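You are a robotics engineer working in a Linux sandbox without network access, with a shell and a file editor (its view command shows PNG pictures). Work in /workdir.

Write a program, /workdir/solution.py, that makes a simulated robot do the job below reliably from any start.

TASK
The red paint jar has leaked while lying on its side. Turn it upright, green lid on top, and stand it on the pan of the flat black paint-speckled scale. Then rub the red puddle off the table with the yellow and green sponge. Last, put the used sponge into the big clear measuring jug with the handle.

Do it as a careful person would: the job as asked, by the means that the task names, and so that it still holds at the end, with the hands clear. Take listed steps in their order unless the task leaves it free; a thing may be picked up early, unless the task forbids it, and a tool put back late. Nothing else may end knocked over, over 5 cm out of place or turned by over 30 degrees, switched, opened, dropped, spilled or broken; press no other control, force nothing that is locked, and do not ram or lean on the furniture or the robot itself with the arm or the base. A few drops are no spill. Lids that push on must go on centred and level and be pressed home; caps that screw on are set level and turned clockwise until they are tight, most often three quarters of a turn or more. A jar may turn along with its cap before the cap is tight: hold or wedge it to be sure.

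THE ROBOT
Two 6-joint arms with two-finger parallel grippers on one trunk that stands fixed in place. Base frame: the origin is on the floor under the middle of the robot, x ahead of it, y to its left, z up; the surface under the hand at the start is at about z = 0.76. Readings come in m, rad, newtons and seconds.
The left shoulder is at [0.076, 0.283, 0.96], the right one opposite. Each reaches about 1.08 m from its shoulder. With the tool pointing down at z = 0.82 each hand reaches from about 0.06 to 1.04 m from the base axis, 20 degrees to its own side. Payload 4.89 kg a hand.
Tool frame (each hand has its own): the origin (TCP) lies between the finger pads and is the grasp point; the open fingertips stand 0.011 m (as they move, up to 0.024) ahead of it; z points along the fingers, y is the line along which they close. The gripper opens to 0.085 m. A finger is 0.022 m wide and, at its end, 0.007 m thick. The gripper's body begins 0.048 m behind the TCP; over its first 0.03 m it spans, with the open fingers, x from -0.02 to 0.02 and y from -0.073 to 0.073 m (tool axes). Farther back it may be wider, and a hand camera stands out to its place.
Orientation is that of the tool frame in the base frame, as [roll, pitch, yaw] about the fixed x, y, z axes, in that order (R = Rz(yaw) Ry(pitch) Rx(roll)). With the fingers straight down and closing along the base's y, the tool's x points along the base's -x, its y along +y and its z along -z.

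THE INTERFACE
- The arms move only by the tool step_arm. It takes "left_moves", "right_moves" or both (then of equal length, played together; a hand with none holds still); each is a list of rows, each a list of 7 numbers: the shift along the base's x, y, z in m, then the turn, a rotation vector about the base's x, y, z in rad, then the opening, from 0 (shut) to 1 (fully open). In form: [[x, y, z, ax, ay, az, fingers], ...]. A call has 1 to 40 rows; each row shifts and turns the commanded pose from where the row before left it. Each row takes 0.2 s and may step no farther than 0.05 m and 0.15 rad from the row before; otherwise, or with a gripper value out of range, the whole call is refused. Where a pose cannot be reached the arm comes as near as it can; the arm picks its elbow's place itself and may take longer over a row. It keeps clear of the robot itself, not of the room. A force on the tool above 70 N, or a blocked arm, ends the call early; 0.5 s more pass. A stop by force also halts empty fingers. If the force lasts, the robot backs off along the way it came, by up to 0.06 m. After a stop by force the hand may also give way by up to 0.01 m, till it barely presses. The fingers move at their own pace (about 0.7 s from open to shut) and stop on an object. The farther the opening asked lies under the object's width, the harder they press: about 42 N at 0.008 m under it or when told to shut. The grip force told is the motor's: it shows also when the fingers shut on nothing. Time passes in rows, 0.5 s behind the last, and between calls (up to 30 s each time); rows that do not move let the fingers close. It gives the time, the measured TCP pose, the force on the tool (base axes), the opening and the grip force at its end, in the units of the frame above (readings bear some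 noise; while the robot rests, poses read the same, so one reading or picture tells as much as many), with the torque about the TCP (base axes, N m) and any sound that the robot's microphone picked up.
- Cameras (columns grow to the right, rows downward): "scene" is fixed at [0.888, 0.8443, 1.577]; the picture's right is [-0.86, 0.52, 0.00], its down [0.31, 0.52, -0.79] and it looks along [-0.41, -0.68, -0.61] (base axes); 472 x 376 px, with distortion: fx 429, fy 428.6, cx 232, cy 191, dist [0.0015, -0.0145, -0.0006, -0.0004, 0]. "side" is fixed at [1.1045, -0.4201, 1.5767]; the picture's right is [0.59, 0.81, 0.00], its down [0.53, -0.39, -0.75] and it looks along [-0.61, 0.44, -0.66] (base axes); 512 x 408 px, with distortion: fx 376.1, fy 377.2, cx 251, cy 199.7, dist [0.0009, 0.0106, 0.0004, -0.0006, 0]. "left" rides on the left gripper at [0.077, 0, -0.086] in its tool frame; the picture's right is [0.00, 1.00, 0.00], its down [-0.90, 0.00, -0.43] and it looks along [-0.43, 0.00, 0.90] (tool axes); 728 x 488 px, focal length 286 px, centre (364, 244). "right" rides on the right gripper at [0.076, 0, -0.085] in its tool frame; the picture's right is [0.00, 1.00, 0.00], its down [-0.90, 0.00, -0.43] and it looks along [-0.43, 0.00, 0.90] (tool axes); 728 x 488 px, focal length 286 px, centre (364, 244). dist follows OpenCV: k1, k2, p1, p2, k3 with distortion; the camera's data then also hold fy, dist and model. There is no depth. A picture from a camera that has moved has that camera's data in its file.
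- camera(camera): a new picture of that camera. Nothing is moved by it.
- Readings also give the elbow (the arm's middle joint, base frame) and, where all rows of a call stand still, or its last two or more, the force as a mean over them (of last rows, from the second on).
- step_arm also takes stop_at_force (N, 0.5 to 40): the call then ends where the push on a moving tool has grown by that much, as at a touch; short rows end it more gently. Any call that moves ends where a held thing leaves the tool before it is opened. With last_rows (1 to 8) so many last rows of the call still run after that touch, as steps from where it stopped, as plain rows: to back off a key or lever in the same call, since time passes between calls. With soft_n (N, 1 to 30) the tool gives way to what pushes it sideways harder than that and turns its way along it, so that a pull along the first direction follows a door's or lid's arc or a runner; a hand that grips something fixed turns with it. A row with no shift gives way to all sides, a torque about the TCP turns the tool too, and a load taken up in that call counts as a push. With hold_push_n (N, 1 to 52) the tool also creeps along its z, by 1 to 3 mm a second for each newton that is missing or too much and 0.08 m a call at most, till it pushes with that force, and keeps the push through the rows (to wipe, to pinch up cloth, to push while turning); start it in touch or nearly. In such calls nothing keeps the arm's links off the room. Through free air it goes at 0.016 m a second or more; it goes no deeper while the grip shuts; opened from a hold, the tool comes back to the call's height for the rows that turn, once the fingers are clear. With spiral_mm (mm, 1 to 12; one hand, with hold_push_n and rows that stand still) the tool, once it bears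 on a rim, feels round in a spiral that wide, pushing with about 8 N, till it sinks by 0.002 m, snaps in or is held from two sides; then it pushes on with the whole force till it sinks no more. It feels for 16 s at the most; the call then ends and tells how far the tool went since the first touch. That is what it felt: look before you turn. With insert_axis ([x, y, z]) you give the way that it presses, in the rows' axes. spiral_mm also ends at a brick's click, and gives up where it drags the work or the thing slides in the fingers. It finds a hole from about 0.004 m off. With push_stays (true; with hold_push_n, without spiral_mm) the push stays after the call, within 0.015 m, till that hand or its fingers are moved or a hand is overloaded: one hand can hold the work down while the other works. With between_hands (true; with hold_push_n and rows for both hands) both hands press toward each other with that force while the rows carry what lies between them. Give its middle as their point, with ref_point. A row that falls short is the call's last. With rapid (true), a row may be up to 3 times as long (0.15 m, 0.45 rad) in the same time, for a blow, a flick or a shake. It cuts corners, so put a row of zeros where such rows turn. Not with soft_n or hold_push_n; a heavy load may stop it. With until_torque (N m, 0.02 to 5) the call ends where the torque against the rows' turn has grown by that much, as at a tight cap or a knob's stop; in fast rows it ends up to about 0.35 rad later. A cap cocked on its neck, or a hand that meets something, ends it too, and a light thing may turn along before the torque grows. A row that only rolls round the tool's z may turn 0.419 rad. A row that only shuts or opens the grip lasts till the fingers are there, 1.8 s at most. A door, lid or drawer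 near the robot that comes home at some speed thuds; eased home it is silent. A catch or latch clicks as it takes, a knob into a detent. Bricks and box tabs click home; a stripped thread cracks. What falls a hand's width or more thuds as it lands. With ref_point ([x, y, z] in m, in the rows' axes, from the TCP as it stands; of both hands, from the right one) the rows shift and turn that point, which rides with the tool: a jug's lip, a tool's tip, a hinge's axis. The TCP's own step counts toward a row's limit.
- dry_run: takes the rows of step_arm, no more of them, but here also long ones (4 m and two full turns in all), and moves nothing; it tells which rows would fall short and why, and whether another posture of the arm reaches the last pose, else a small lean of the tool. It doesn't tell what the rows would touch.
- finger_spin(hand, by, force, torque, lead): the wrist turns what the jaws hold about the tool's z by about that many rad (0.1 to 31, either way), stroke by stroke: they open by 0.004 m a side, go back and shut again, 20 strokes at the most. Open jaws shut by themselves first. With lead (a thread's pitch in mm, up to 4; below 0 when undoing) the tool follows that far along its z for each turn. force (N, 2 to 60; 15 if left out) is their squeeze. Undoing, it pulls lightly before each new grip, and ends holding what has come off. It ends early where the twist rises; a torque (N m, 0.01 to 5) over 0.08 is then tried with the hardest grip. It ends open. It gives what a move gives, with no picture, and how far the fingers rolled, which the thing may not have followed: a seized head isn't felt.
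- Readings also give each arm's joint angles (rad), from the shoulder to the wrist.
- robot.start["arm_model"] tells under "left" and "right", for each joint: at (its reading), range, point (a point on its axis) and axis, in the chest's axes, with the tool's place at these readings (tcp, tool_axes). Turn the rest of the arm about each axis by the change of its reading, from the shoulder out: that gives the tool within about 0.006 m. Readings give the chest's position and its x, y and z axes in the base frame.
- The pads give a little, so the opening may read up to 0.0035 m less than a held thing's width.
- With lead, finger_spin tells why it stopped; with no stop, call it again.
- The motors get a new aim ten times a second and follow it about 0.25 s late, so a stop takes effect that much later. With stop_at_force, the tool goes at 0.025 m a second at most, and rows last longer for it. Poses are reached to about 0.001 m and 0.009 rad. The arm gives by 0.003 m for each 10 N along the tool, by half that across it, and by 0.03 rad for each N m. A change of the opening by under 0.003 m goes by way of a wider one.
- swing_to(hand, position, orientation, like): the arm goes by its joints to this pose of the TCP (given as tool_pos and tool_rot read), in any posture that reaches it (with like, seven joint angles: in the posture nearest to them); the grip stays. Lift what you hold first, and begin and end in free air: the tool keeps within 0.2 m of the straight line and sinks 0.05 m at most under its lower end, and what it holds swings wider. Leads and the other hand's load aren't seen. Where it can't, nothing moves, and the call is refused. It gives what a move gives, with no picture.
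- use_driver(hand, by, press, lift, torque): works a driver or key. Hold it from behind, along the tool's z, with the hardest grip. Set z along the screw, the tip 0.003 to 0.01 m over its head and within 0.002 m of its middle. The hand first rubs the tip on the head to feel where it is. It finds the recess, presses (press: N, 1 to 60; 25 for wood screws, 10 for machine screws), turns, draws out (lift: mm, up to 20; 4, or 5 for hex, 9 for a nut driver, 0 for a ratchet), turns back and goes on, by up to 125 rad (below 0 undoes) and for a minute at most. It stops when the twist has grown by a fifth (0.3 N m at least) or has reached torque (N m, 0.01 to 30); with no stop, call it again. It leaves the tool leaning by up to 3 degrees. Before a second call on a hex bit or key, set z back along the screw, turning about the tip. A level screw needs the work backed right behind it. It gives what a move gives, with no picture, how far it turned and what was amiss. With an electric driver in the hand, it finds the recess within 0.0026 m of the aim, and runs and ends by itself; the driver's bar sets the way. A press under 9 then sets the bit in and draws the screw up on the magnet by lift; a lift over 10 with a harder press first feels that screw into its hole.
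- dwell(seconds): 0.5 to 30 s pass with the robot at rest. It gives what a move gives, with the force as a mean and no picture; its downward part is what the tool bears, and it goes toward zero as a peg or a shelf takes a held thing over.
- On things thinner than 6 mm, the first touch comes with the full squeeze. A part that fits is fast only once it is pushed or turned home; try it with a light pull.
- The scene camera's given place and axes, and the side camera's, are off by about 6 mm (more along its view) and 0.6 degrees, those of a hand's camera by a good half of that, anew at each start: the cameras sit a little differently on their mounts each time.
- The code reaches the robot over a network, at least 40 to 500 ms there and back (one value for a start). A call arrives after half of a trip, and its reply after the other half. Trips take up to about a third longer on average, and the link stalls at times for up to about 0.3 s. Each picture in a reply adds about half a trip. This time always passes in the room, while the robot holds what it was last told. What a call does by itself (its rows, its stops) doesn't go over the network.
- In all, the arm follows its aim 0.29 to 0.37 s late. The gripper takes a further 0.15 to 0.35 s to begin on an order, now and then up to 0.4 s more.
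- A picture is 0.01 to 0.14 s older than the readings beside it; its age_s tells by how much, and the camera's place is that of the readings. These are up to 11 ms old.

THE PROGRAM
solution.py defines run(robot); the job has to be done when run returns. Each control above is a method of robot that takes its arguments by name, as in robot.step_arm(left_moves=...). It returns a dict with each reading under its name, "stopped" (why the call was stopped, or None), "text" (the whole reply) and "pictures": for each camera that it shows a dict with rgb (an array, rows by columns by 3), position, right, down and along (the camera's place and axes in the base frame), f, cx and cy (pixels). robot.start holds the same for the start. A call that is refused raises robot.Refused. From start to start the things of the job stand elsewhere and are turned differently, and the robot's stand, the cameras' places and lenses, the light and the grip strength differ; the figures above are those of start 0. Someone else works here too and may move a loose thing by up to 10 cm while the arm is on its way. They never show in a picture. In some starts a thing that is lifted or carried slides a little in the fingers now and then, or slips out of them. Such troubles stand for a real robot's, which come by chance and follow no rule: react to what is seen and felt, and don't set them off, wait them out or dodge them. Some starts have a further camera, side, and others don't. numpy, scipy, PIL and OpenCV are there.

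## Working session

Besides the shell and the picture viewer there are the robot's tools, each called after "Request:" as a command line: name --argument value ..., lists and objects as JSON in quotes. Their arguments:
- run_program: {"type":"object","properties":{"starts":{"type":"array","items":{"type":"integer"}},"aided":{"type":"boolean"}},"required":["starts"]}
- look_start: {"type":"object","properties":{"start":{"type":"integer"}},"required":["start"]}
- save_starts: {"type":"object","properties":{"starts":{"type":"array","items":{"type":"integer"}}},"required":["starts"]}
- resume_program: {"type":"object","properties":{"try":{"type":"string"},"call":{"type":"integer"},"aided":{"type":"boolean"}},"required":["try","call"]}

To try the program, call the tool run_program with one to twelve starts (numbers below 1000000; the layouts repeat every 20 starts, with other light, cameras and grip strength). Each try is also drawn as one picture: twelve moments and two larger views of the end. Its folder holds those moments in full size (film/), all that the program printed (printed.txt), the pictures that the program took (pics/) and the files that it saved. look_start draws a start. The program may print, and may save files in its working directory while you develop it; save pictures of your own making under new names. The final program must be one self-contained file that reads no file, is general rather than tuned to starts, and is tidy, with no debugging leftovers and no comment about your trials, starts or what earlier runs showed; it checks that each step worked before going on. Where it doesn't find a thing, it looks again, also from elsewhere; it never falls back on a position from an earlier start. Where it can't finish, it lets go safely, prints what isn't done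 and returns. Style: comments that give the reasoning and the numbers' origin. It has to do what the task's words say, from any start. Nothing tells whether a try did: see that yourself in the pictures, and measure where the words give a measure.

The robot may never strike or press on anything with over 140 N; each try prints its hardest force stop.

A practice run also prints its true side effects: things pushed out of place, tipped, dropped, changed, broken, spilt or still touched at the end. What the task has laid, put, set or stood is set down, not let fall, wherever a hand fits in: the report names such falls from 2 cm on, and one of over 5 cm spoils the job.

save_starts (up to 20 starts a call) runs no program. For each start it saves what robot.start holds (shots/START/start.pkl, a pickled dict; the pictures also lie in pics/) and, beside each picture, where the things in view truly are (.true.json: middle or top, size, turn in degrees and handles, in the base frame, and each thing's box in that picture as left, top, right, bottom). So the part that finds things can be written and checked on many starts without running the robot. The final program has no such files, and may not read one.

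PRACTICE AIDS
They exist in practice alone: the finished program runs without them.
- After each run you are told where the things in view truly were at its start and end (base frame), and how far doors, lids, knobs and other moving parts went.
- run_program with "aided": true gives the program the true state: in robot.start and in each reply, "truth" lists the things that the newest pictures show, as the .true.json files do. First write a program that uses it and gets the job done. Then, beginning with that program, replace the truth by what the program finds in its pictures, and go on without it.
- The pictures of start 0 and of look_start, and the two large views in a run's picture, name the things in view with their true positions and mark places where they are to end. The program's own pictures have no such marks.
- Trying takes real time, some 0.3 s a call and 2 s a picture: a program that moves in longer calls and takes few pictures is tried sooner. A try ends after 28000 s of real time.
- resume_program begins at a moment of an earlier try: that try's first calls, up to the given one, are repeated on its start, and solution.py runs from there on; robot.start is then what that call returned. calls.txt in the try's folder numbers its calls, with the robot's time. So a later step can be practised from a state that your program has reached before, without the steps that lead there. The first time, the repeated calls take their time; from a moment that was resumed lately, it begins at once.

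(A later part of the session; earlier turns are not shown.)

```bash
cd /workdir; ls; ls dev; wc -l dev/p1_see.py dev/p2_move.py; cat dev/mk.sh; cat dev/p1_see.py
```

```text
dev
pics
runs
shots
solution.py
start0
aided.py
base.py
bench.py
bheld.py
cal.py
calall.py
collect.py
ev.sh
hook.py
hsvs.py
jm.py
k1.py
kin.py
ld.py
lp.py
lv.py
m0.png
m1.png
m2.png
m3.png
m4.png
m5.png
m6.png
mk.sh
mont.py
mounts.pkl
p1_see.py
p2_move.py
pr.sh
see0.py
summ.py
t_all.py
t_glare.py
t_held.py
t_jug.py
t_v.py
tile.py
v.png
v2.png
v3.png
w1.py
w2.py
x_cling.py
x_jug.py
x_jug2.py
  530 dev/p1_see.py
  739 dev/p2_move.py
 1269 total
#!/bin/bash
# mk.sh [dev] [extra files]: build solution.py
cd /workdir
if [ "$1" = dev ]; then shift; cat dev/p1_see.py dev/p2_move.py dev/hook.py "$@" > solution.py; else cat dev/p1_see.py dev/p2_move.py > solution.py; fi
python -m py_compile solution.py && wc -l solution.py; rm -rf __pycache__
"""Stand the red paint jar on the scale, rub its puddle off the table, put the sponge in the jug.

Lengths are in metres and in the base frame, unless a comment names another frame.
"""
import contextlib
import itertools
from collections import namedtuple

import cv2
import numpy as np
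from scipy.optimize import least_squares, minimize
from scipy.spatial.transform import Rotation

X, Y, Z = np.eye(3)
DOWN = np.diag([-1.0, 1.0, -1.0])  # fingers straight down, closing along y, camera on the near side
TABLE = 0.76                       # height of the work surface
FULL_OPENING = 0.085

# Measures of the things of the job.
JAR_HALF_WIDTH, JAR_HALF_LENGTH = 0.0365, 0.063
SPONGE_HALF = np.array([0.045, 0.030, 0.016])
SCALE_HALF = np.array([0.110, 0.085])
PAN_TOP = TABLE + 0.018
PAN_SHIFT = 0.018                  # the pan's middle lies this far from the scale's, away from the display
JUG_RADIUS, JUG_RIM = 0.060, TABLE + 0.145


def turn(axis, degrees):
    return Rotation.from_euler(axis, degrees, degrees=True).as_matrix()


def heading(vector):
    return np.degrees(np.arctan2(vector[1], vector[0]))


def wrap(degrees, period=360):
    return (degrees + period / 2) % period - period / 2


def at_height(point, z):
    return np.array([point[0], point[1], z])


def level_distance(a, b):
    return np.hypot(a[0] - b[0], a[1] - b[1])


def box(xs, ys, zs):
    return np.array(list(itertools.product(xs, ys, zs)), float)


Pose = namedtuple("Pose", "place axes")


def carry(pose, points):
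    """Points given in a pose's own frame, in the base frame."""
    return np.asarray(points) @ pose.axes.T + pose.place


def chain(outer, inner):
    return Pose(carry(outer, inner.place), outer.axes @ inner.axes)


def inverse(pose):
    return Pose(-pose.place @ pose.axes, pose.axes.T)


# ---------------------------------------------------------------- pictures

class View:
    """A picture of a hand camera, with the geometry that links pixels and places."""

    def __init__(self, picture, tool, width, mount):
        self.rgb = np.ascontiguousarray(picture["rgb"])
        self.focal = picture["f"]
        self.centre = np.array([picture["cx"], picture["cy"]])
        axes = np.array([picture["right"], picture["down"], picture["along"]], float).T
        self.told = Pose(np.array(picture["position"], float), Rotation.from_matrix(axes).as_matrix())
        self.tool = tool
        self.remount(mount)
        self.r, self.g, self.b = cv2.split(self.rgb.astype(np.float32))
        self.hue, self.sat, self.val = cv2.split(cv2.cvtColor(self.rgb.astype(np.float32), cv2.COLOR_RGB2HSV))
        # In the sun all colours are pale. What remains is R against G, beyond the light's own cast.
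        self.sunlit = (self.val > 170) & (self.sat < 0.45)
        self.white = (self.val > 250) & (self.sat < 0.08)  # overexposed, so it says little
        cast = np.median((self.r - self.g)[self.sunlit]) if self.sunlit.any() else 0
        self.blush = cv2.blur(self.r - self.g, (3, 3))
        self.blush -= np.clip(self.blush, *sorted((0, np.clip(cast, -12, 20))))
        self.clear = np.ones(self.rgb.shape[:2], np.uint8)
        for side in (-1, 1):  # the hand's own pads and links show nothing of the room
            inner = side * width / 2
            self.hide(carry(tool, box((-0.013, 0.013), (inner, inner + side * 0.015), (-0.03, 0.026 - 0.15 * width))))
            self.hide(carry(tool, np.vstack([box((-0.02, 0.02), (inner + side * 0.004, inner + side * 0.03), (-0.025,)),
                                             box((-0.02, 0.02), (side * 0.015, side * 0.08), (-0.07,))])))
        self.hide(carry(tool, box((-0.02, 0.022), (-0.04, 0.04), (-0.048,))))

    def remount(self, mount):
        """Apply the camera's mounting error: a shift and a rotation vector in its own axes."""
        self.place = carry(self.told, mount[:3])
        self.axes = self.told.axes @ Rotation.from_rotvec(mount[3:]).as_matrix()

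    def project(self, points):
        local = (np.asarray(points) - self.place) @ self.axes
        return self.centre + self.focal * local[..., :2] / np.maximum(local[..., 2:], 0.01)

    def rays(self, pixels):
        flat = (np.asarray(pixels, float) - self.centre) / self.focal
        rays = np.concatenate([flat, np.ones_like(flat[..., :1])], -1) @ self.axes.T
        return rays / np.linalg.norm(rays, axis=-1, keepdims=True)

    def on_level(self, pixels, z):
        rays = self.rays(pixels)
        return self.place + rays * (z - self.place[2]) / np.minimum(rays[..., 2:], -1e-3)

    def outline(self, points):
        """The convex outline of these points, in sixteenths of a pixel."""
        return cv2.convexHull(np.round(self.project(points) * 16).astype(np.int32))

    def hide(self, points):
        cv2.fillConvexPoly(self.clear, self.outline(points), 0, shift=4)

    def hues(self, low, high):
        return (self.hue - low) % 360 <= high - low


class Plan:
    """A square grid on a level plane, onto which pictures are laid as seen from straight above."""

    def __init__(self, middle, z, half, cell):
        self.z, self.cell = z, cell
        self.corner = np.asarray(middle[:2]) - half
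        steps = np.arange(round(2 * half / cell) + 1)
        self.points = self.place(np.dstack(np.meshgrid(steps, steps)))

    def place(self, cells):
        xy = self.corner + np.asarray(cells, float) * self.cell
        return np.concatenate([xy, np.full_like(xy[..., :1], self.z)], -1)

    def lay(self, view, image):
        return cv2.remap(image, view.project(self.points).astype(np.float32), None, cv2.INTER_LINEAR)

    def seen(self, view):
        return cv2.erode(self.lay(view, view.clear), np.ones((5, 5))) > 0

    def peak(self, image, radius):
        """The highest value within this radius of the grid's middle, and its place."""
        near = np.linalg.norm(self.points - self.points.mean((0, 1)), axis=2) <= radius
        _, value, _, cell = cv2.minMaxLoc(image, np.uint8(near))
        return value, self.place(cell)


def find_mount(views, middle):
    """The camera's mounting error, from views of the same things with the hand turned differently.

    Two rays to one feature must meet. Returns None if too few features agree to fix six numbers.
    """
    plan, sift, features = Plan(middle, PAN_TOP, 0.4, 0.001), cv2.SIFT_create(contrastThreshold=0.02), []
    for view in views:
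        grey = np.uint8(16 * np.sqrt(plan.lay(view, view.g)))  # the root brings out the dark table
        keys, looks = sift.detectAndCompute(grey, cv2.erode(np.uint8(plan.seen(view)), np.ones((11, 11))))
        if len(keys) > 1:
            features.append((view, plan.place([key.pt for key in keys]), looks))
    pairs = []
    for (a, places_a, looks_a), (b, places_b, looks_b) in itertools.combinations(features, 2):
        near = np.uint8(np.linalg.norm(places_a[:, None] - places_b, axis=2) < 0.05)
        best = [m[0] for m in cv2.BFMatcher().knnMatch(looks_a, looks_b, 2, mask=near)
                if len(m) == 2 and m[0].distance < 0.7 * m[1].distance]
        if best:
            pairs.append((a, a.project(places_a[[m.queryIdx for m in best]]),
                          b, b.project(places_b[[m.trainIdx for m in best]])))
    if not pairs:
        return None
    spread = np.array([0.003, 0.003, 0.008, 0.006, 0.006, 0.006])  # the mounts' stated tolerance

    def misses(error):
        for view in views:
            view.remount(error * spread)
        pixels = []
        for a, pixels_a, b, pixels_b in pairs:
            rays_b, base = b.rays(pixels_b), b.place - a.place
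            across_a, across_b = np.cross(base, a.rays(pixels_a)), np.cross(base, rays_b)
            pixels.append(a.focal * (across_a * rays_b).sum(1) / np.sqrt((across_a ** 2 + across_b ** 2).sum(1)))
        return np.concatenate(pixels)

    error = np.zeros(6)
    for tolerance in (4, 2, 1, 0.5):  # pixels; tightened stepwise so that false matches drop out
        error = least_squares(lambda e: np.r_[misses(e) / tolerance, e], error, loss="cauchy").x
    return error * spread if (abs(misses(error)) < 0.7).sum() > 100 else None


# ---------------------------------------------------------------- jar and sponge: solids of two colours

def ring(half_x, half_y, z, squareness):
    """A superellipse: 2 gives a circle, higher numbers a rectangle with ever sharper corners."""
    angle = np.linspace(0, 2 * np.pi, 32, endpoint=False)
    c, s = np.cos(angle), np.sin(angle)
    reach = (abs(c) ** squareness + abs(s) ** squareness) ** (-1 / squareness)
    return np.c_[half_x * reach * c, half_y * reach * s, np.full_like(c, z)]


def jar_votes(view):
    """Per pixel, how much it speaks for the jar's body, for its lid, and for the ring around them.

    A dim red may be the jar's dark side, but also the glow that it throws onto the table.
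    """
    reddish = view.hues(-35, 16) & (view.sat > 0.45) & (view.val > 45)
    red = reddish & view.hues(-18, 16) & (view.val > 80)
    pink = view.sunlit & (view.blush > 12) & view.hues(-40, 25)
    green = view.hues(75, 172) & (view.sat > 0.25) & (view.val > 14) & (view.val < 170)
    mint = view.sunlit & (view.blush < -7)
    label = view.hues(16, 75) & (view.sat > 0.15) & (view.sat < 0.6) & ~view.sunlit
    body = np.select([red, pink, reddish, view.white, (green | label) & (view.val > 50), view.sunlit],
                     [1, 0.8, 0.1, 0, 0.3, -0.4], -0.8)
    lid = np.select([red | pink, green | mint, view.white | label], [-1.5, 1.2, 0], -1)
    return red | pink, (body, lid, -1.0 * (red | pink))


def burnt_foam(view):
    """Sunlit foam is burnt out to white, and differs from other glare only by the yellow glow around it."""
    level = cv2.blur(np.minimum(view.r, view.g), (3, 3))
    top, foam = max(cv2.erode(level, disc(4)).max(), 210), np.zeros(level.shape, bool)
    for under in (2, 5, 8):  # the sunlit table may be almost as bright
        labels, areas, _ = blobs(cv2.morphologyEx(np.uint8(level > top - under), cv2.MORPH_OPEN, disc(2)))
        border = np.int32(cv2.dilate(np.float32(labels), disc(4))) * (labels == 0)
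        glow, length = (np.bincount(border.ravel(), w, len(areas)) for w in ((level - view.b).ravel(), None))
        foam |= (labels > 0) & (glow > 34 * length)[labels]
    return foam


def sponge_votes(view):
    """Per pixel, how much it speaks for the yellow foam, the green pad, and the ring around them.

    The pad is deep green in the shade and pale mint in the sun. The jars' lids are a greyer green,
    the pad's glow on the table a yellower one. Paint tubes are a purer yellow than the foam, and
    the carpet a browner one.
    """
    excess = view.g - np.maximum(view.r, view.b)
    deep = (excess > 12) & (view.sat > 0.75 - view.val / 300) & (view.val > 28)
    mint = view.sunlit & (view.blush < -7) & ((view.g > view.b + 3) | (view.g > 245))
    green = mint | (deep & (view.hues(116, 160) | (view.hues(95, 160) & (view.val > 110))))
    greenish = view.hues(85, 165) & (excess > 6)
    yellowish = view.hues(26, 75) & (view.sat > 0.4) & (view.val > 35)
    paint = yellowish & (view.sat > 0.85) & (view.val > 100)
    yellow = (yellowish & ~paint & (view.hue > 39) & (view.val > 80)) | burnt_foam(view)
    foam = np.select([green | paint, yellow, yellowish, view.val > 225], [-1, 1, 0.3, -0.05], -0.6)
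    pad = np.select([green, greenish | view.white, view.val > 225], [1, 0, -0.4], -0.8)
    return green | yellow, (foam, pad, -1.0 * (green | yellow | paint))


# A solid's own z runs from its lower to its upper part. A stance is a way to rest on a level
# surface: the solid's axes, and the height of its middle over that surface.
Solid = namedtuple("Solid", "lower upper halo votes stances")
Sighting = namedtuple("Sighting", "place axes stance quality")

JAR = Solid(
    lower=np.vstack([ring(r, r, z, n) for r, z, n in (
        (0.032, -0.063, 3.2), (0.0365, -0.055, 3.2), (0.0365, 0.030, 3.2), (0.033, 0.043, 2.6))]),
    upper=np.vstack([ring(0.034, 0.034, z, 2) for z in (0.045, 0.066)]),
    halo=np.vstack([ring(0.045, 0.045, z, 3.2) for z in (-0.070, 0.060)]),
    votes=jar_votes,
    stances={"lying": (turn("y", -90), JAR_HALF_WIDTH),  # unturned, the lid points to the robot
             "upright": (np.eye(3), JAR_HALF_LENGTH)})
SPONGE = Solid(
    lower=np.vstack([ring(*SPONGE_HALF[:2], z, 9) for z in (-0.016, 0.009)]),
    upper=np.vstack([ring(*SPONGE_HALF[:2], z, 9) for z in (0.009, 0.016)]),
    halo=np.vstack([ring(0.055, 0.040, z, 9) for z in (-0.022, 0.022)]),
    votes=sponge_votes,
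    stances={"flat": (np.eye(3), SPONGE_HALF[2]),
             "flipped": (turn("x", 180), SPONGE_HALF[2]),
             "on its side": (turn("x", 90), SPONGE_HALF[1]),
             "on its end": (turn("z", 90) @ turn("y", 90), SPONGE_HALF[0])})


class Match:
    """Rates poses of a solid by drawing it over the pictures and adding up the pixels' votes."""

    def __init__(self, solid, views, anchor=None):
        self.solid, self.views, self.seeds, self.votes = solid, views, [], []
        self.anchor = anchor  # if given, pixels keep the size that they have at this place
        for view in views:
            seed, votes = solid.votes(view)
            self.seeds.append(np.uint8(seed) * view.clear)
            self.votes.append([np.float32(vote * view.clear) for vote in votes])

    def tally(self, pose):
        """The votes and the area of the solid in view, both in square metres at its distance."""
        lower, upper, halo = (carry(pose, part) for part in self.solid[:3])
        total = area = 0.0
        for view, votes in zip(self.views, self.votes):
            parts = [(0, lower), (1, upper)]
            if (view.place - upper[0]) @ pose.axes[:, 2] < 0:  # the nearer part is drawn last
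                parts.reverse()
            outlines = [(i, view.outline(points)) for i, points in [(2, halo)] + parts]
            corners = np.vstack([outline[:, 0] for _, outline in outlines]) // 16
            left, top = np.maximum(corners.min(0), 0)
            right, bottom = np.minimum(corners.max(0) + 2, view.clear.shape[::-1])
            if left >= right or top >= bottom:
                continue
            drawing = np.full((bottom - top, right - left), 3, np.uint8)
            for i, outline in outlines:
                cv2.fillConvexPoly(drawing, outline - np.int32([left, top]) * 16, i, shift=4)
            pixel = (np.linalg.norm((pose.place if self.anchor is None else self.anchor) - view.place) / view.focal) ** 2
            total += pixel * sum(vote[top:bottom, left:right][drawing == i].sum() for i, vote in enumerate(votes))
            area += pixel * view.clear[top:bottom, left:right][drawing < 2].sum()
        return total, area

    def improve(self, pose_of, guess, steps, rounds):
        """Climb from the guess to the best numbers nearby; those with a step of 0 stay as they are."""
        moves = np.diag(steps)[np.nonzero(steps)]
        simplex = np.vstack([np.zeros(len(moves)), np.eye(len(moves))])
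        result = minimize(lambda s: -self.tally(pose_of(guess + s @ moves))[0], simplex[0], method="Nelder-Mead",
                          options={"initial_simplex": simplex, "maxfev": rounds, "xatol": 0.02, "fatol": 1.0})
        return -result.fun, guess + result.x @ moves

    def quality(self, pose):
        """About 0.6 to 0.9 for the right thing; under 40 square cm in view count as missing votes."""
        total, area = self.tally(pose)
        return total / max(area, 0.004)

    def patches(self):
        """Where the largest patches of the solid's colour lie."""
        found = []
        for view, seed in zip(self.views, self.seeds):
            _, _, stats, middles = cv2.connectedComponentsWithStats(cv2.morphologyEx(seed, cv2.MORPH_OPEN, np.ones((3, 3))))
            for pixels, middle in zip(stats[1:, cv2.CC_STAT_AREA], middles[1:]):
                place = view.on_level(middle, TABLE + 0.04)
                found.append((pixels * (np.linalg.norm(place - view.place) / view.focal) ** 2, place))
        return [place for area, place in sorted(found, key=lambda f: -f[0]) if area > 4e-4]


def find_solid(solid, views, near, radius, level_at):
    """The best resting pose of the solid within this radius, or None.

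    level_at gives the height of what lies under a place, which is known better than it can be seen.
    """
    match, places = Match(solid, views), []
    for place in match.patches():
        if level_distance(place, near) < radius and all(level_distance(place, p) > 0.04 for p in places):
            places.append(place)

    def resting(stance):
        """Poses by x, y and yaw."""
        axes, height = solid.stances[stance]
        return lambda p: Pose(at_height(p, level_at(p[:2]) + height), turn("z", p[2]) @ axes)

    trials = [(0, np.array([*place[:2], yaw]), stance)
              for place, stance, yaw in itertools.product(places[:6], solid.stances, range(0, 360, 60))]
    for steps, rounds, keep in (([0.015, 0.015, 20], 30, 10), ([0.005, 0.005, 8], 100, 1)):
        trials = [(*match.improve(resting(stance), guess, steps, rounds), stance) for _, guess, stance in trials]
        trials = sorted(trials, key=lambda t: -t[0])[:keep]
    if not trials:
        return None
    _, best, stance = trials[0]
    return refit(match, Sighting(*resting(stance)(best), stance, 0))


def refit(match, before):
    """The solid in the same stance and at the same height as before, and near it; else None."""
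    def moved(p):
        return Pose(before.place + [p[0], p[1], 0], turn("z", p[2]) @ before.axes)

    best = np.zeros(3)
    for steps in ([0.006, 0.006, 8], [-0.002, -0.002, -3]):
        _, best = match.improve(moved, best, steps, 120)
    quality = match.quality(moved(best))
    return Sighting(*moved(best), before.stance, quality) if quality > 0.4 else None


def find_held(solid, view, tool, hold, may_turn=False):
    """How the solid sits in the tool's frame: as before, unless the picture clearly shows otherwise.

    Between flat pads it can only slide along the tool's x and z, by 0.03 at most before it falls,
    and turn about its y. The turn shows only to a camera that looks from the side.
    """
    def slid(p):
        spin = turn("y", p[2])
        return Pose(spin @ hold.place + np.clip([p[0], 0, p[1]], -0.03, 0.03), spin @ hold.axes)

    match, best = Match(solid, [view], carry(tool, hold.place)), np.zeros(3)
    for size in (1, -0.5):
        steps = size * np.array([0.008, 0.008, 10 * may_turn])
        _, best = match.improve(lambda p: chain(tool, slid(p)), best, steps, 120)
    before, now = (match.quality(chain(tool, pose)) for pose in (hold, slid(best)))
    return slid(best) if now > max(before + 0.08, 0.5) and abs(best[:2]).max() < 0.03 else hold


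def sponge_under_hand(view):
    """How many pixels show the sponge where it would hang from the fingertips."""
    window = np.zeros_like(view.clear)
    space = np.vstack([ring(0.045, 0.045, z, 2) for z in (0.02, 0.11)])
    cv2.fillConvexPoly(window, view.outline(carry(view.tool, space)), 1, shift=4)
    return (sponge_votes(view)[0] * window * view.clear).sum()


def crowded_side(view, jar):
    """The direction in which another jar or tube lies where a finger must go, or None."""
    plan = Plan(jar.place, jar.place[2] - 0.015, 0.1, 0.002)
    foreign = (view.hues(30, 70) | view.hues(195, 275)) & (view.sat > 0.72) & (view.val > 70)
    foreign = cv2.morphologyEx(plan.lay(view, np.uint8(foreign) * view.clear), cv2.MORPH_OPEN, disc(1)) > 0
    offsets, across = plan.points - jar.place, np.cross(Z, jar.axes[:, 2])
    beside = foreign & (abs(offsets @ jar.axes[:, 2] - 0.01) < 0.035)
    # An open finger's back lies 0.056 from the middle; its link bulges out a little more.
    cells = {side: (beside & (abs(offsets @ across * side - 0.052) < 0.016)).sum() for side in (-1, 1)}
    side = max(cells, key=cells.get)
    return side * across if cells[side] * plan.cell ** 2 > 1.5e-4 else None


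# ---------------------------------------------------------------- scale, puddle and jug

def blobs(mask):
    """Each pixel's blob, and the blobs' areas and longest sides in pixels."""
    _, labels, stats, _ = cv2.connectedComponentsWithStats(np.uint8(mask))
    return labels, stats[:, cv2.CC_STAT_AREA], stats[:, 2:4].max(1)


def disc(radius):
    return cv2.getStructuringElement(cv2.MORPH_ELLIPSE, (2 * radius + 1,) * 2)


def find_scale(views, near, radius, before):
    """The scale's pose, x pointing from its display over its pan, or None.

    Black on a dark table, it is told by its small bright specks; the grey display marks its front.
    A jar or a hand may hide the display, so the front stays within 60 degrees of where it was before.
    """
    plan = Plan(near, PAN_TOP, radius + 0.15, 0.002)
    specks, display, count = (np.zeros(plan.points.shape[:2], np.float32) for _ in range(3))
    for view in views:
        seen = plan.seen(view)
        value, sat = plan.lay(view, view.val), plan.lay(view, view.sat)
        ground = cv2.medianBlur(np.uint8(value), 15).astype(float)
        labels, _, longest = blobs((value > 1.3 * ground + 15) & (value * sat > 22) & (ground < 90))
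        speck = (labels > 0) & (longest[labels] < 16)
        dense = cv2.morphologyEx(cv2.dilate(np.uint8(speck), disc(1)), cv2.MORPH_CLOSE, disc(15)) > 0
        specks += seen * np.select([dense, value > 150], [1, -0.2], -0.7)
        display += seen * ((value > 70) & (sat < 0.3))
        count += seen
    specks, display = specks / np.maximum(count, 1), display / np.maximum(count, 1)
    grid = Plan((0, 0), 0, 0.15, plan.cell).points
    best = (0, None)
    for yaw in heading(before.axes[:, 0]) + np.arange(-60, 61, 3) if before else range(0, 360, 3):
        x, y, _ = np.moveaxis(grid @ turn("z", yaw), 2, 0)
        top = (abs(x) < SCALE_HALF[0]) & (abs(y) < SCALE_HALF[1])
        window = (abs(x + 0.086) < 0.013) & (abs(y) < 0.035)
        frame = (abs(x + 0.086) < 0.023) & (abs(y) < 0.045)
        rating = (cv2.filter2D(specks, -1, np.float32(top & ~window), borderType=cv2.BORDER_CONSTANT)
                  + cv2.filter2D(display, -1, np.float32(4.0 * window - 2.0 * frame), borderType=cv2.BORDER_CONSTANT))
        value, place = plan.peak(rating / top.sum(), radius)
        if value > best[0]:
            best = (value, Pose(place, turn("z", yaw)))
    return Sighting(*best[1], "flat", best[0]) if best[0] > 0.25 else None


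Patch = namedtuple("Patch", "place half area")  # its middle, its half extents along x and y, its area


def patch_of(plan, cells):
    low, high = plan.points[cells].min(0), plan.points[cells].max(0)
    return Patch((low + high) / 2, (high - low)[:2] / 2, cells.sum() * plan.cell ** 2)


def painted(view, plan, tint):
    """The cells that show red paint: in the sun, by this many grey levels of tint over the bare table.

    Red lifts R over G and R + B over 2 G; a warm or cool light lifts only one of the two. In the
    shade only full red counts, since sunlit paint throws a red glow there.
    """
    r, g, b = (plan.lay(view, cv2.GaussianBlur(c, (0, 0), 1)) for c in (view.r, view.g, view.b))
    seen, red, blue = plan.seen(view), r - g, b - g
    lit = (r > 150) & (g > 100)
    bare = seen & lit & (abs(red) + abs(blue) < 60)
    cast = (np.median(red[bare]), np.median(blue[bare])) if bare.sum() > 100 else (0, 0)
    pink = lit & (red - cast[0] + np.minimum(blue - cast[1], 0) > tint) & (blue < 0.4 * red + 10)
    return seen & (pink | ((r > 70) & (r > 2.5 * g) & (abs(blue) < 0.3 * red)))


def find_puddle(views, near, radius):
    """The largest flat red patch, or None. Tall red things part between the views and drop out."""
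    plan = Plan(near, TABLE, radius, 0.002)
    count = sum(np.int32(plan.seen(view)) for view in views)
    red = sum(np.int32(painted(view, plan, 20)) for view in views)
    # In the sun its middle glares white and only its rim shows, with gaps.
    rim = cv2.morphologyEx(np.uint8(red > 0.7 * count), cv2.MORPH_CLOSE, disc(10))
    outlines, _ = cv2.findContours(rim, cv2.RETR_EXTERNAL, cv2.CHAIN_APPROX_NONE)
    filled = cv2.drawContours(np.zeros_like(rim), [cv2.convexHull(o) for o in outlines], -1, 1, cv2.FILLED)
    labels, areas, _ = blobs(cv2.morphologyEx(filled, cv2.MORPH_OPEN, disc(4)))
    areas[0] = 0
    return patch_of(plan, labels == areas.argmax()) if areas.max() * plan.cell ** 2 > 8e-4 else None


def find_traces(view, wiped):
    """What paint still shows in and around the wiped patch, or None. Specks under 1 square cm are old stains."""
    plan = Plan(wiped.place, TABLE, wiped.half.max() + 0.03, 0.001)
    within = (abs(plan.points - wiped.place)[..., :2] < wiped.half + 0.025).all(2)
    labels, areas, _ = blobs(cv2.morphologyEx(np.uint8(painted(view, plan, 9) & within), cv2.MORPH_OPEN, disc(1)))
    traces = (labels > 0) & (areas[labels] * plan.cell ** 2 > 1e-4)
    return patch_of(plan, traces) if traces.any() else None


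def find_jug(views, near, radius):
    """The middle of the jug's rim, or None: a circle of its size, at its height, milky grey inside."""
    plan = Plan(near, JUG_RIM, radius + 0.07, 0.001)
    x, y, _ = np.moveaxis(Plan((0, 0), 0, 0.066, plan.cell).points, 2, 0)
    reach = np.maximum(np.hypot(x, y), 1e-6)
    band, inside = np.exp(-((reach - JUG_RADIUS) / 0.0015) ** 2), reach < JUG_RADIUS - 0.005

    def gather(image, weights):
        return cv2.filter2D(np.float32(image), -1, np.float32(weights), borderType=cv2.BORDER_CONSTANT)

    rim = rim_seen = milky = inside_seen = 0
    for view in views:
        seen, value = plan.seen(view), plan.lay(view, view.val)
        light = np.log(value + 15)
        # Only sharp edges count, not a lamp's sheen; a faint one counts almost as much as a harsh one.
        slope_y, slope_x = np.gradient(cv2.GaussianBlur(light, (0, 0), 1) - cv2.GaussianBlur(light, (0, 0), 5))
        weight = seen / (np.hypot(slope_x, slope_y) + 0.015)
        rim = rim - gather(slope_x * weight, band * x / reach) - gather(slope_y * weight, band * y / reach)
        milky = milky + gather(seen & (plan.lay(view, view.sat) < 0.4) & (value > 25) & (value < 170), inside)
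        rim_seen, inside_seen = rim_seen + gather(seen, band), inside_seen + gather(seen, inside)
    enough = 0.5 * (len(views) + 0.5)  # a circle mostly out of view is not trusted
    rating = rim / np.maximum(rim_seen, enough * band.sum()) * milky / np.maximum(inside_seen, 1)
    value, place = plan.peak(rating, radius)
    return Sighting(place, np.eye(3), "upright", value) if value > 0.2 else None


def sponge_shows(view, place, radius):
    """The area, in square metres, of the sponge's colours around this place."""
    plan = Plan(place, place[2], radius, 0.002)
    within = np.linalg.norm(plan.points - place, axis=2) < radius
    return (plan.lay(view, np.uint8(sponge_votes(view)[0]) * view.clear) * within).sum() * plan.cell ** 2
```

```bash
cd /workdir; sed -n 1,380p dev/p2_move.py
```

```text
# ---------------------------------------------------------------- hands

class Setback(Exception):
    """A step did not work as meant; a fresh look and another try may mend it."""


class OutOfReach(Setback):
    """The arm can't get there; nothing was moved."""


class GiveUp(Exception):
    """The job can't be finished."""


def tilted(yaw, tilt):
    """The tool turned by yaw, its fingers swung from straight down toward that heading by tilt."""
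    return turn("z", yaw) @ turn("y", -tilt) @ DOWN


def aimed(point, distance, axes):
    """The tool pose that points at this place from this far."""
    return Pose(np.asarray(point) - distance * axes[:, 2], axes)


def shifted(pose, by):
    return Pose(pose.place + by, pose.axes)


class Hand:
    """One arm with its gripper and camera. Moves go from the measured pose, so errors don't add up."""

    def __init__(self, robot, side):
        self.robot, self.side = robot, side
        self.mount = np.zeros(6)
        self.opening = 1.0
        self.load = None  # the solid that it holds
        self.hold = None  # and that solid's pose in the tool's frame
        self.read(robot.start)

    def read(self, reply):
        side = self.side
        self.pose = Pose(np.array(reply[side + "_tool_pos"]),
                         Rotation.from_euler("xyz", reply[side + "_tool_rot"]).as_matrix())
        self.width, self.squeeze = reply[side + "_gripper_width"], reply[side + "_gripper_force"]
        self.force = np.array(reply.get(side + "_mean force", reply[side + "_ft_force"]))

    def feels_load(self):
        """Something keeps the fingers apart: they press, yet are not shut."""
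        return self.squeeze > 1.5 and self.width > 0.012

    def play(self, rows, **options):
        """Run rows of shift and turn; returns why they were stopped, or None."""
        stopped = None
        while rows and not stopped:
            moves = [[*map(float, row), self.opening] for row in rows[:40]]
            reply = self.robot.step_arm(**{self.side + "_moves": moves}, **options)
            self.read(reply)
            rows, stopped = rows[40:], reply["stopped"]
        if self.load and not self.feels_load():
            self.load = None
            raise Setback(f"the {self.side} hand lost what it held")
        return stopped

    def rest(self, rows=3):
        self.play([np.zeros(6)] * rows)

    def steps_to(self, start, goal):
        return np.r_[goal.place - start.place, Rotation.from_matrix(goal.axes @ start.axes.T).as_rotvec()]

    def reaches(self, *poses):
        rows = [[*map(float, self.steps_to(a, b)), self.opening] for a, b in zip((self.pose,) + poses, poses)]
        try:
            reply = self.robot.dry_run(**{self.side + "_moves": rows})
        except self.robot.Refused:
            return False
        return self.side + " hand would fall short" not in reply

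    def go(self, goal, pace, **options):
        """Rows of at most this length and 0.12 rad toward the goal, and two more to settle."""
        whole = self.steps_to(self.pose, goal)
        count = int(max(np.linalg.norm(whole[:3]) / pace, np.linalg.norm(whole[3:]) / 0.12)) + 1
        return self.play([whole / count] * count + [np.zeros(6)] * 2, **options)

    def move(self, goal, pace=0.04, within=0.008):
        """Straight to the goal through free air; what is left over is moved once or twice more."""
        for _ in range(3):
            stopped = self.go(goal, pace)
            if stopped and "left the tool" not in stopped:
                raise Setback(f"the {self.side} arm was stopped: {stopped}")
            miss = self.steps_to(self.pose, goal)
            if np.linalg.norm(miss[:3]) < within and np.linalg.norm(miss[3:]) < 0.05:
                return
        if np.linalg.norm(miss[:3]) > 0.01 or np.linalg.norm(miss[3:]) > 0.1:
            raise Setback(f"the {self.side} arm fell short of its goal")

    def feel_to(self, goal, force, pace=0.004):
        """Slowly toward the goal until something pushes back; returns how far it stayed from it."""
        self.go(goal, pace, stop_at_force=force)
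        return np.linalg.norm(goal.place - self.pose.place)

    def rise(self, z):
        if self.pose.place[2] < z - 0.005:
            self.move(Pose(at_height(self.pose.place, z), self.pose.axes), 0.02)

    def clear_height(self):
        """The height at which the fingers, and a sponge in them, pass over the jar and the jug."""
        return JUG_RIM + (0.125 if self.load else 0.06)

    def route(self, goal):
        """Up, over and down to the goal. A wide turn goes by way of the wrist's middle position."""
        here, z = self.pose, self.clear_height()
        if level_distance(here.place, goal.place) < 0.03 and np.linalg.norm(self.steps_to(here, goal)[3:]) < 0.4:
            return [goal]
        up, over = (at_height(p.place, max(z, p.place[2])) for p in (here, goal))
        poses = [Pose(up, here.axes)] if up[2] > here.place[2] + 0.005 else []
        if abs(heading(-here.axes[:, 0]) - heading(-goal.axes[:, 0])) > 150:
            poses.append(Pose((up + over) / 2, DOWN))
        return poses + ([Pose(over, goal.axes)] if over[2] > goal.place[2] + 0.005 else []) + [goal]

    def travel(self, *goals):
        """To the first of these poses that the arm can reach, which it returns."""
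        for goal in goals:
            route = self.route(goal)
            if self.reaches(*route):
                for pose in route:
                    self.move(pose)
                return goal
        raise OutOfReach(f"the {self.side} arm can't reach there")

    def grip(self, opening):
        self.opening = float(opening)
        self.rest(4)

    def take(self, solid, pose, opening):
        """Close on a solid that has this pose."""
        self.grip(opening)
        if not self.feels_load():
            raise Setback(f"the {self.side} hand closed on nothing")
        hold = chain(inverse(self.pose), pose)
        self.load, self.hold = solid, Pose(hold.place * [1, 0, 1], hold.axes)  # the pads centre it along y

    def release(self, opening=1.0):
        self.load = None
        self.grip(opening)

    def back_off(self, distance):
        self.move(shifted(self.pose, -distance * self.pose.axes[:, 2]), 0.015)

    def look(self):
        picture = self.robot.camera(camera=self.side)["pictures"][self.side]
        return View(picture, self.pose, self.width, self.mount)

    def hide_in(self, view, body=False):
        """Blank out what this hand holds and, in the other hand's pictures, the hand itself."""
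        if self.load:
            view.hide(carry(chain(self.pose, self.hold), self.load.halo))
        if body:
            view.hide(carry(self.pose, box((-0.04, 0.04), (-0.075, 0.075), (-0.14, 0.015))))
            view.hide(carry(self.pose, box((0, 0.1), (-0.03, 0.03), (-0.12, -0.07))))
        return view

    def track_load(self):
        """Look how far the load has slid in the fingers."""
        self.hold = find_held(self.load, self.look(), self.pose, self.hold)

    def air_under_load(self, level):
        return carry(chain(self.pose, self.hold), np.vstack([self.load.lower, self.load.upper]))[:, 2].min() - level

    def set_down(self, level):
        """Lower the load onto the surface at about this level, until that bears its weight."""
        if self.air_under_load(level) > 0.05:
            self.move(shifted(self.pose, (0.04 - self.air_under_load(level)) * Z), 0.01)
        lowest = Pose(at_height(self.pose.place, level + 0.028), self.pose.axes)  # the fingertips stay clear
        for _ in range(3):
            self.feel_to(lowest, 3, pace=0.002)
            for _ in range(6):  # the stop leaves it barely touching; each further 0.0005 hands over 1.7 N
                self.play([np.r_[-0.0005 * Z, 0, 0, 0]] + [np.zeros(6)] * 3)
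                if self.force[2] > -1.5:
                    return
        raise Setback("nothing takes the load's weight")


# ---------------------------------------------------------------- the job

SOLIDS = {"jar": JAR, "sponge": SPONGE}
# Places to look from for a missing thing: a grid over what the two arms reach of the table.
LOOKOUTS = [np.array([x, y, TABLE]) for x in (0.52, 0.76) for y in (-0.28, -0.05, 0.18, 0.42)]

# Openings for the soft sponge: a third less than its width or thickness holds it with 4 to 7 N.
SPONGE_BY_WIDTH, SPONGE_BY_THICKNESS = 0.45, 0.24


class Job:
    def __init__(self, robot):
        self.left, self.right = Hand(robot, "left"), Hand(robot, "right")
        self.seen = {}     # the latest sighting of each thing
        self.doubted = {}  # where a close look last failed to show a thing
        self.stage = None  # free room in which the jar is turned over
        self.dirty = None  # the part of the table that still needs rubbing

    # ---- looking

    def other(self, hand):
        return self.left if hand is self.right else self.right

    def park(self, hand):
        """High up and off to its own side, out of the other hand's way and view."""
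        home = Pose(np.array([0.5, 0.42 if hand is self.left else -0.32, 1.14]), DOWN)
        if np.linalg.norm(hand.pose.place - home.place) > 0.02:
            hand.travel(home)

    def make_way(self, hand, place):
        idle = self.other(hand)
        if not idle.load and level_distance(idle.pose.place, place) < 0.35:
            self.park(idle)

    def survey(self, hand, names):
        """Calibrate the hand's camera over the middle of the table, and get a first sight of things."""
        side = 1 if hand is self.left else -1
        self.park(self.other(hand))
        for x in (0.68, 0.74):
            middle = np.array([x, 0.08 + 0.08 * side, TABLE])
            poses = [aimed(middle, 0.30, tilted(-60 * side, 15)), aimed(middle - 0.02 * X, 0.30, tilted(60 * side, -15)),
                     aimed(middle + 0.06 * X, 0.32, tilted(0, 20)), aimed([0.61, 0.12 + 0.27 * side, TABLE], 0.36, DOWN)]
            views = []
            for pose in poses:
                hand.move(pose)
                views.append(hand.look())
            mount = find_mount(views, middle)
            if mount is not None:
                hand.mount = mount
                break
        for view in views:
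            view.remount(hand.mount)
        for name in names:
            self.find(name, views, np.array([0.66, 0.12 + 0.22 * side, TABLE]), 0.36)

    def level_at(self, place):
        """The height of what lies under this place: the scale's top or the table."""
        scale = self.seen.get("scale")
        on_scale = scale and (abs(carry(inverse(scale), at_height(place, PAN_TOP))[:2]) < SCALE_HALF).all()
        return PAN_TOP if on_scale else TABLE

    def find(self, name, views, near, radius):
        for view in views:
            self.hide_lookalikes(name, view)
        if name in SOLIDS:
            found = find_solid(SOLIDS[name], views, near, radius, self.level_at)
        elif name == "scale":
            found = find_scale(views, near, radius, self.seen.get(name))
        else:
            found = (find_puddle if name == "puddle" else find_jug)(views, near, radius)
        if found:
            self.seen[name] = found
        return found

    def hide_lookalikes(self, name, view):
        """The jar could pass for the puddle or the scale's specks, and puddle and sponge for the jar."""
        if name in ("scale", "puddle") and "jar" in self.seen and self.right.load is not JAR:
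            view.hide(carry(self.seen["jar"], JAR.halo))
        if name == "jar" and "sponge" in self.seen:
            view.hide(carry(self.seen["sponge"], SPONGE.halo))
        if name == "jar" and "puddle" in self.seen:
            place, (half_x, half_y), _ = self.seen["puddle"]
            view.hide(place + box((-half_x, half_x), (-half_y, half_y), (0,)))

    def look_down(self, hand, place):
        """Two views of this place, 0.12 apart; far out, the arm reaches only with a tilted hand."""
        self.make_way(hand, place)
        distance = 0.31 if hand is self.left else 0.25  # on the left stand the brushes, 0.2 high
        views = []
        for y in sorted((-0.06, 0.06), key=lambda y: abs(place[1] + y - hand.pose.place[1])):
            target = at_height(place, TABLE) + [0.03, y, 0]
            hand.travel(*(aimed(target, distance / np.cos(np.radians(t)), tilted(0, t)) for t in (0, 15, 30)))
            views.append(hand.hide_in(hand.look()))
        return views

    def locate(self, name, hand=None):
        """Look for a thing where it was last seen, then from all the lookouts, nearest first."""
        last = self.seen[name].place if name in self.seen else (hand or self.right).pose.place
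        places = [last] * (name in self.seen) + sorted(LOOKOUTS, key=lambda p: level_distance(p, last))
        for place in places:
            for _ in range(3):  # only a sighting from right above counts
                try:
                    views = self.look_down(hand or (self.left if place[1] > 0.2 else self.right), place)
                except OutOfReach:
                    break
                found = self.find(name, views, place, 0.2)
                if not found:
                    break
                if level_distance(found.place, place) < 0.06:
                    return found
                place = found.place
        raise GiveUp(f"the {name} is nowhere to be seen")

    def confirm(self, name, view):
        """The last look before touching a thing, from close by."""
        before = self.seen[name]
        found = refit(Match(SOLIDS[name], [view]), before)
        if found and level_distance(found.place, before.place) < 0.025 and found.quality > 0.6 * before.quality:
            self.seen[name] = found
        elif name not in self.doubted or level_distance(self.doubted.pop(name), before.place) > 0.01:
            self.doubted[name] = before.place
            raise Setback(f"the {name} is no longer where it was")
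        return self.seen[name]  # found there anew from above, it counts even if the sun dazzles the close view

    def pan(self):
        return carry(self.seen["scale"], PAN_SHIFT * X)

    # ---- the jar

    def stand_jar(self):
        """One round of work on the jar; True once it is seen standing on the pan."""
        jar = self.locate("jar")
        if self.stage is None:  # off the end of the row of jars, on this side of it
            puddle = self.seen.get("puddle")
            self.stage = puddle.place + [0.12, 0.12, 0] if puddle else jar.place - [0.14, 0.06, 0]
        if jar.stance == "upright" and self.level_at(jar.place) == PAN_TOP:
            self.locate("scale", self.right)
            if level_distance(jar.place, self.pan()) < 0.025:  # its foot then lies wholly on the pan
                return True
        self.locate("scale", self.left)
        self.watch_pan()
        if jar.stance == "upright":
            self.take_by_lid(jar)
        elif abs(heading(-jar.axes[:, 2])) > 60:
            self.turn_lying_jar(jar)
            return False
        else:
            self.take_lying_jar()
            self.right_the_jar()
        self.put_on_pan()
        return False

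    def watch_pan(self):
        """The left hand watches the scale from the side that the right one leaves free."""
        self.left.travel(Pose(self.pan() + [0, 0.16, 0.30], DOWN))

    def take_lying_jar(self):
        """Grip the body with the hand leaning 45 degrees toward the lid.

        A quarter turn then stands the jar up and leaves the hand leaning 45 degrees the other way,
        so that wrist and camera stay clear of the table throughout.
        """
        hand, jar = self.right, self.seen["jar"]
        for _ in range(4):
            yaw = heading(-jar.axes[:, 2])
            hand.travel(*(aimed(jar.place, 0.085, tilted(yaw, tilt)) for tilt in (20, 30)))
            view = hand.look()
            jar = self.confirm("jar", view)
            crowded = crowded_side(view, jar)
            if crowded is None:
                break
            jar = self.shove(jar, crowded)
        else:
            raise Setback("no room for the fingers beside the jar")
        # 0.013 over the axis, the palm passes just over the lid.
        grasp = Pose(jar.place + 0.013 * Z + 0.002 * jar.axes[:, 2], tilted(heading(-jar.axes[:, 2]), 45))
        hand.move(shifted(grasp, 0.04 * Z), 0.015, within=0.0015)
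        if hand.feel_to(grasp, 5) > 0.008:
            raise Setback("the hand met something on its way down to the jar")
        hand.take(JAR, jar, 0)
        if abs(hand.width - 2 * JAR_HALF_WIDTH) > 0.008:
            raise Setback("what the hand holds isn't as wide as the jar")

    def shove(self, jar, crowded):
        """Slide the jar 0.04 away from its neighbour, with one fingertip in the groove between them."""
        hand, yaw = self.right, heading(-jar.axes[:, 2])
        # The fingertip, 0.046 off the tool's middle, goes 0.039 off the jar's and 0.01 below its top,
        # by its centre of weight, so that it slides without turning.
        groove = jar.place - 0.007 * crowded - 0.006 * jar.axes[:, 2] + 0.037 * Z
        over = hand.travel(*(Pose(groove + 0.018 * Z, tilted(yaw, tilt)) for tilt in (0, 15)))
        hand.move(over, within=0.0015)
        if hand.feel_to(Pose(groove, over.axes), 6, pace=0.003) > 0.007:
            raise Setback("the finger missed the groove between the jars")
        height = hand.pose.place[2]
        hand.feel_to(Pose(at_height(groove - 0.042 * crowded, height), over.axes), 15)
        hand.move(shifted(hand.pose, 0.03 * Z + 0.004 * crowded), 0.01)
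```

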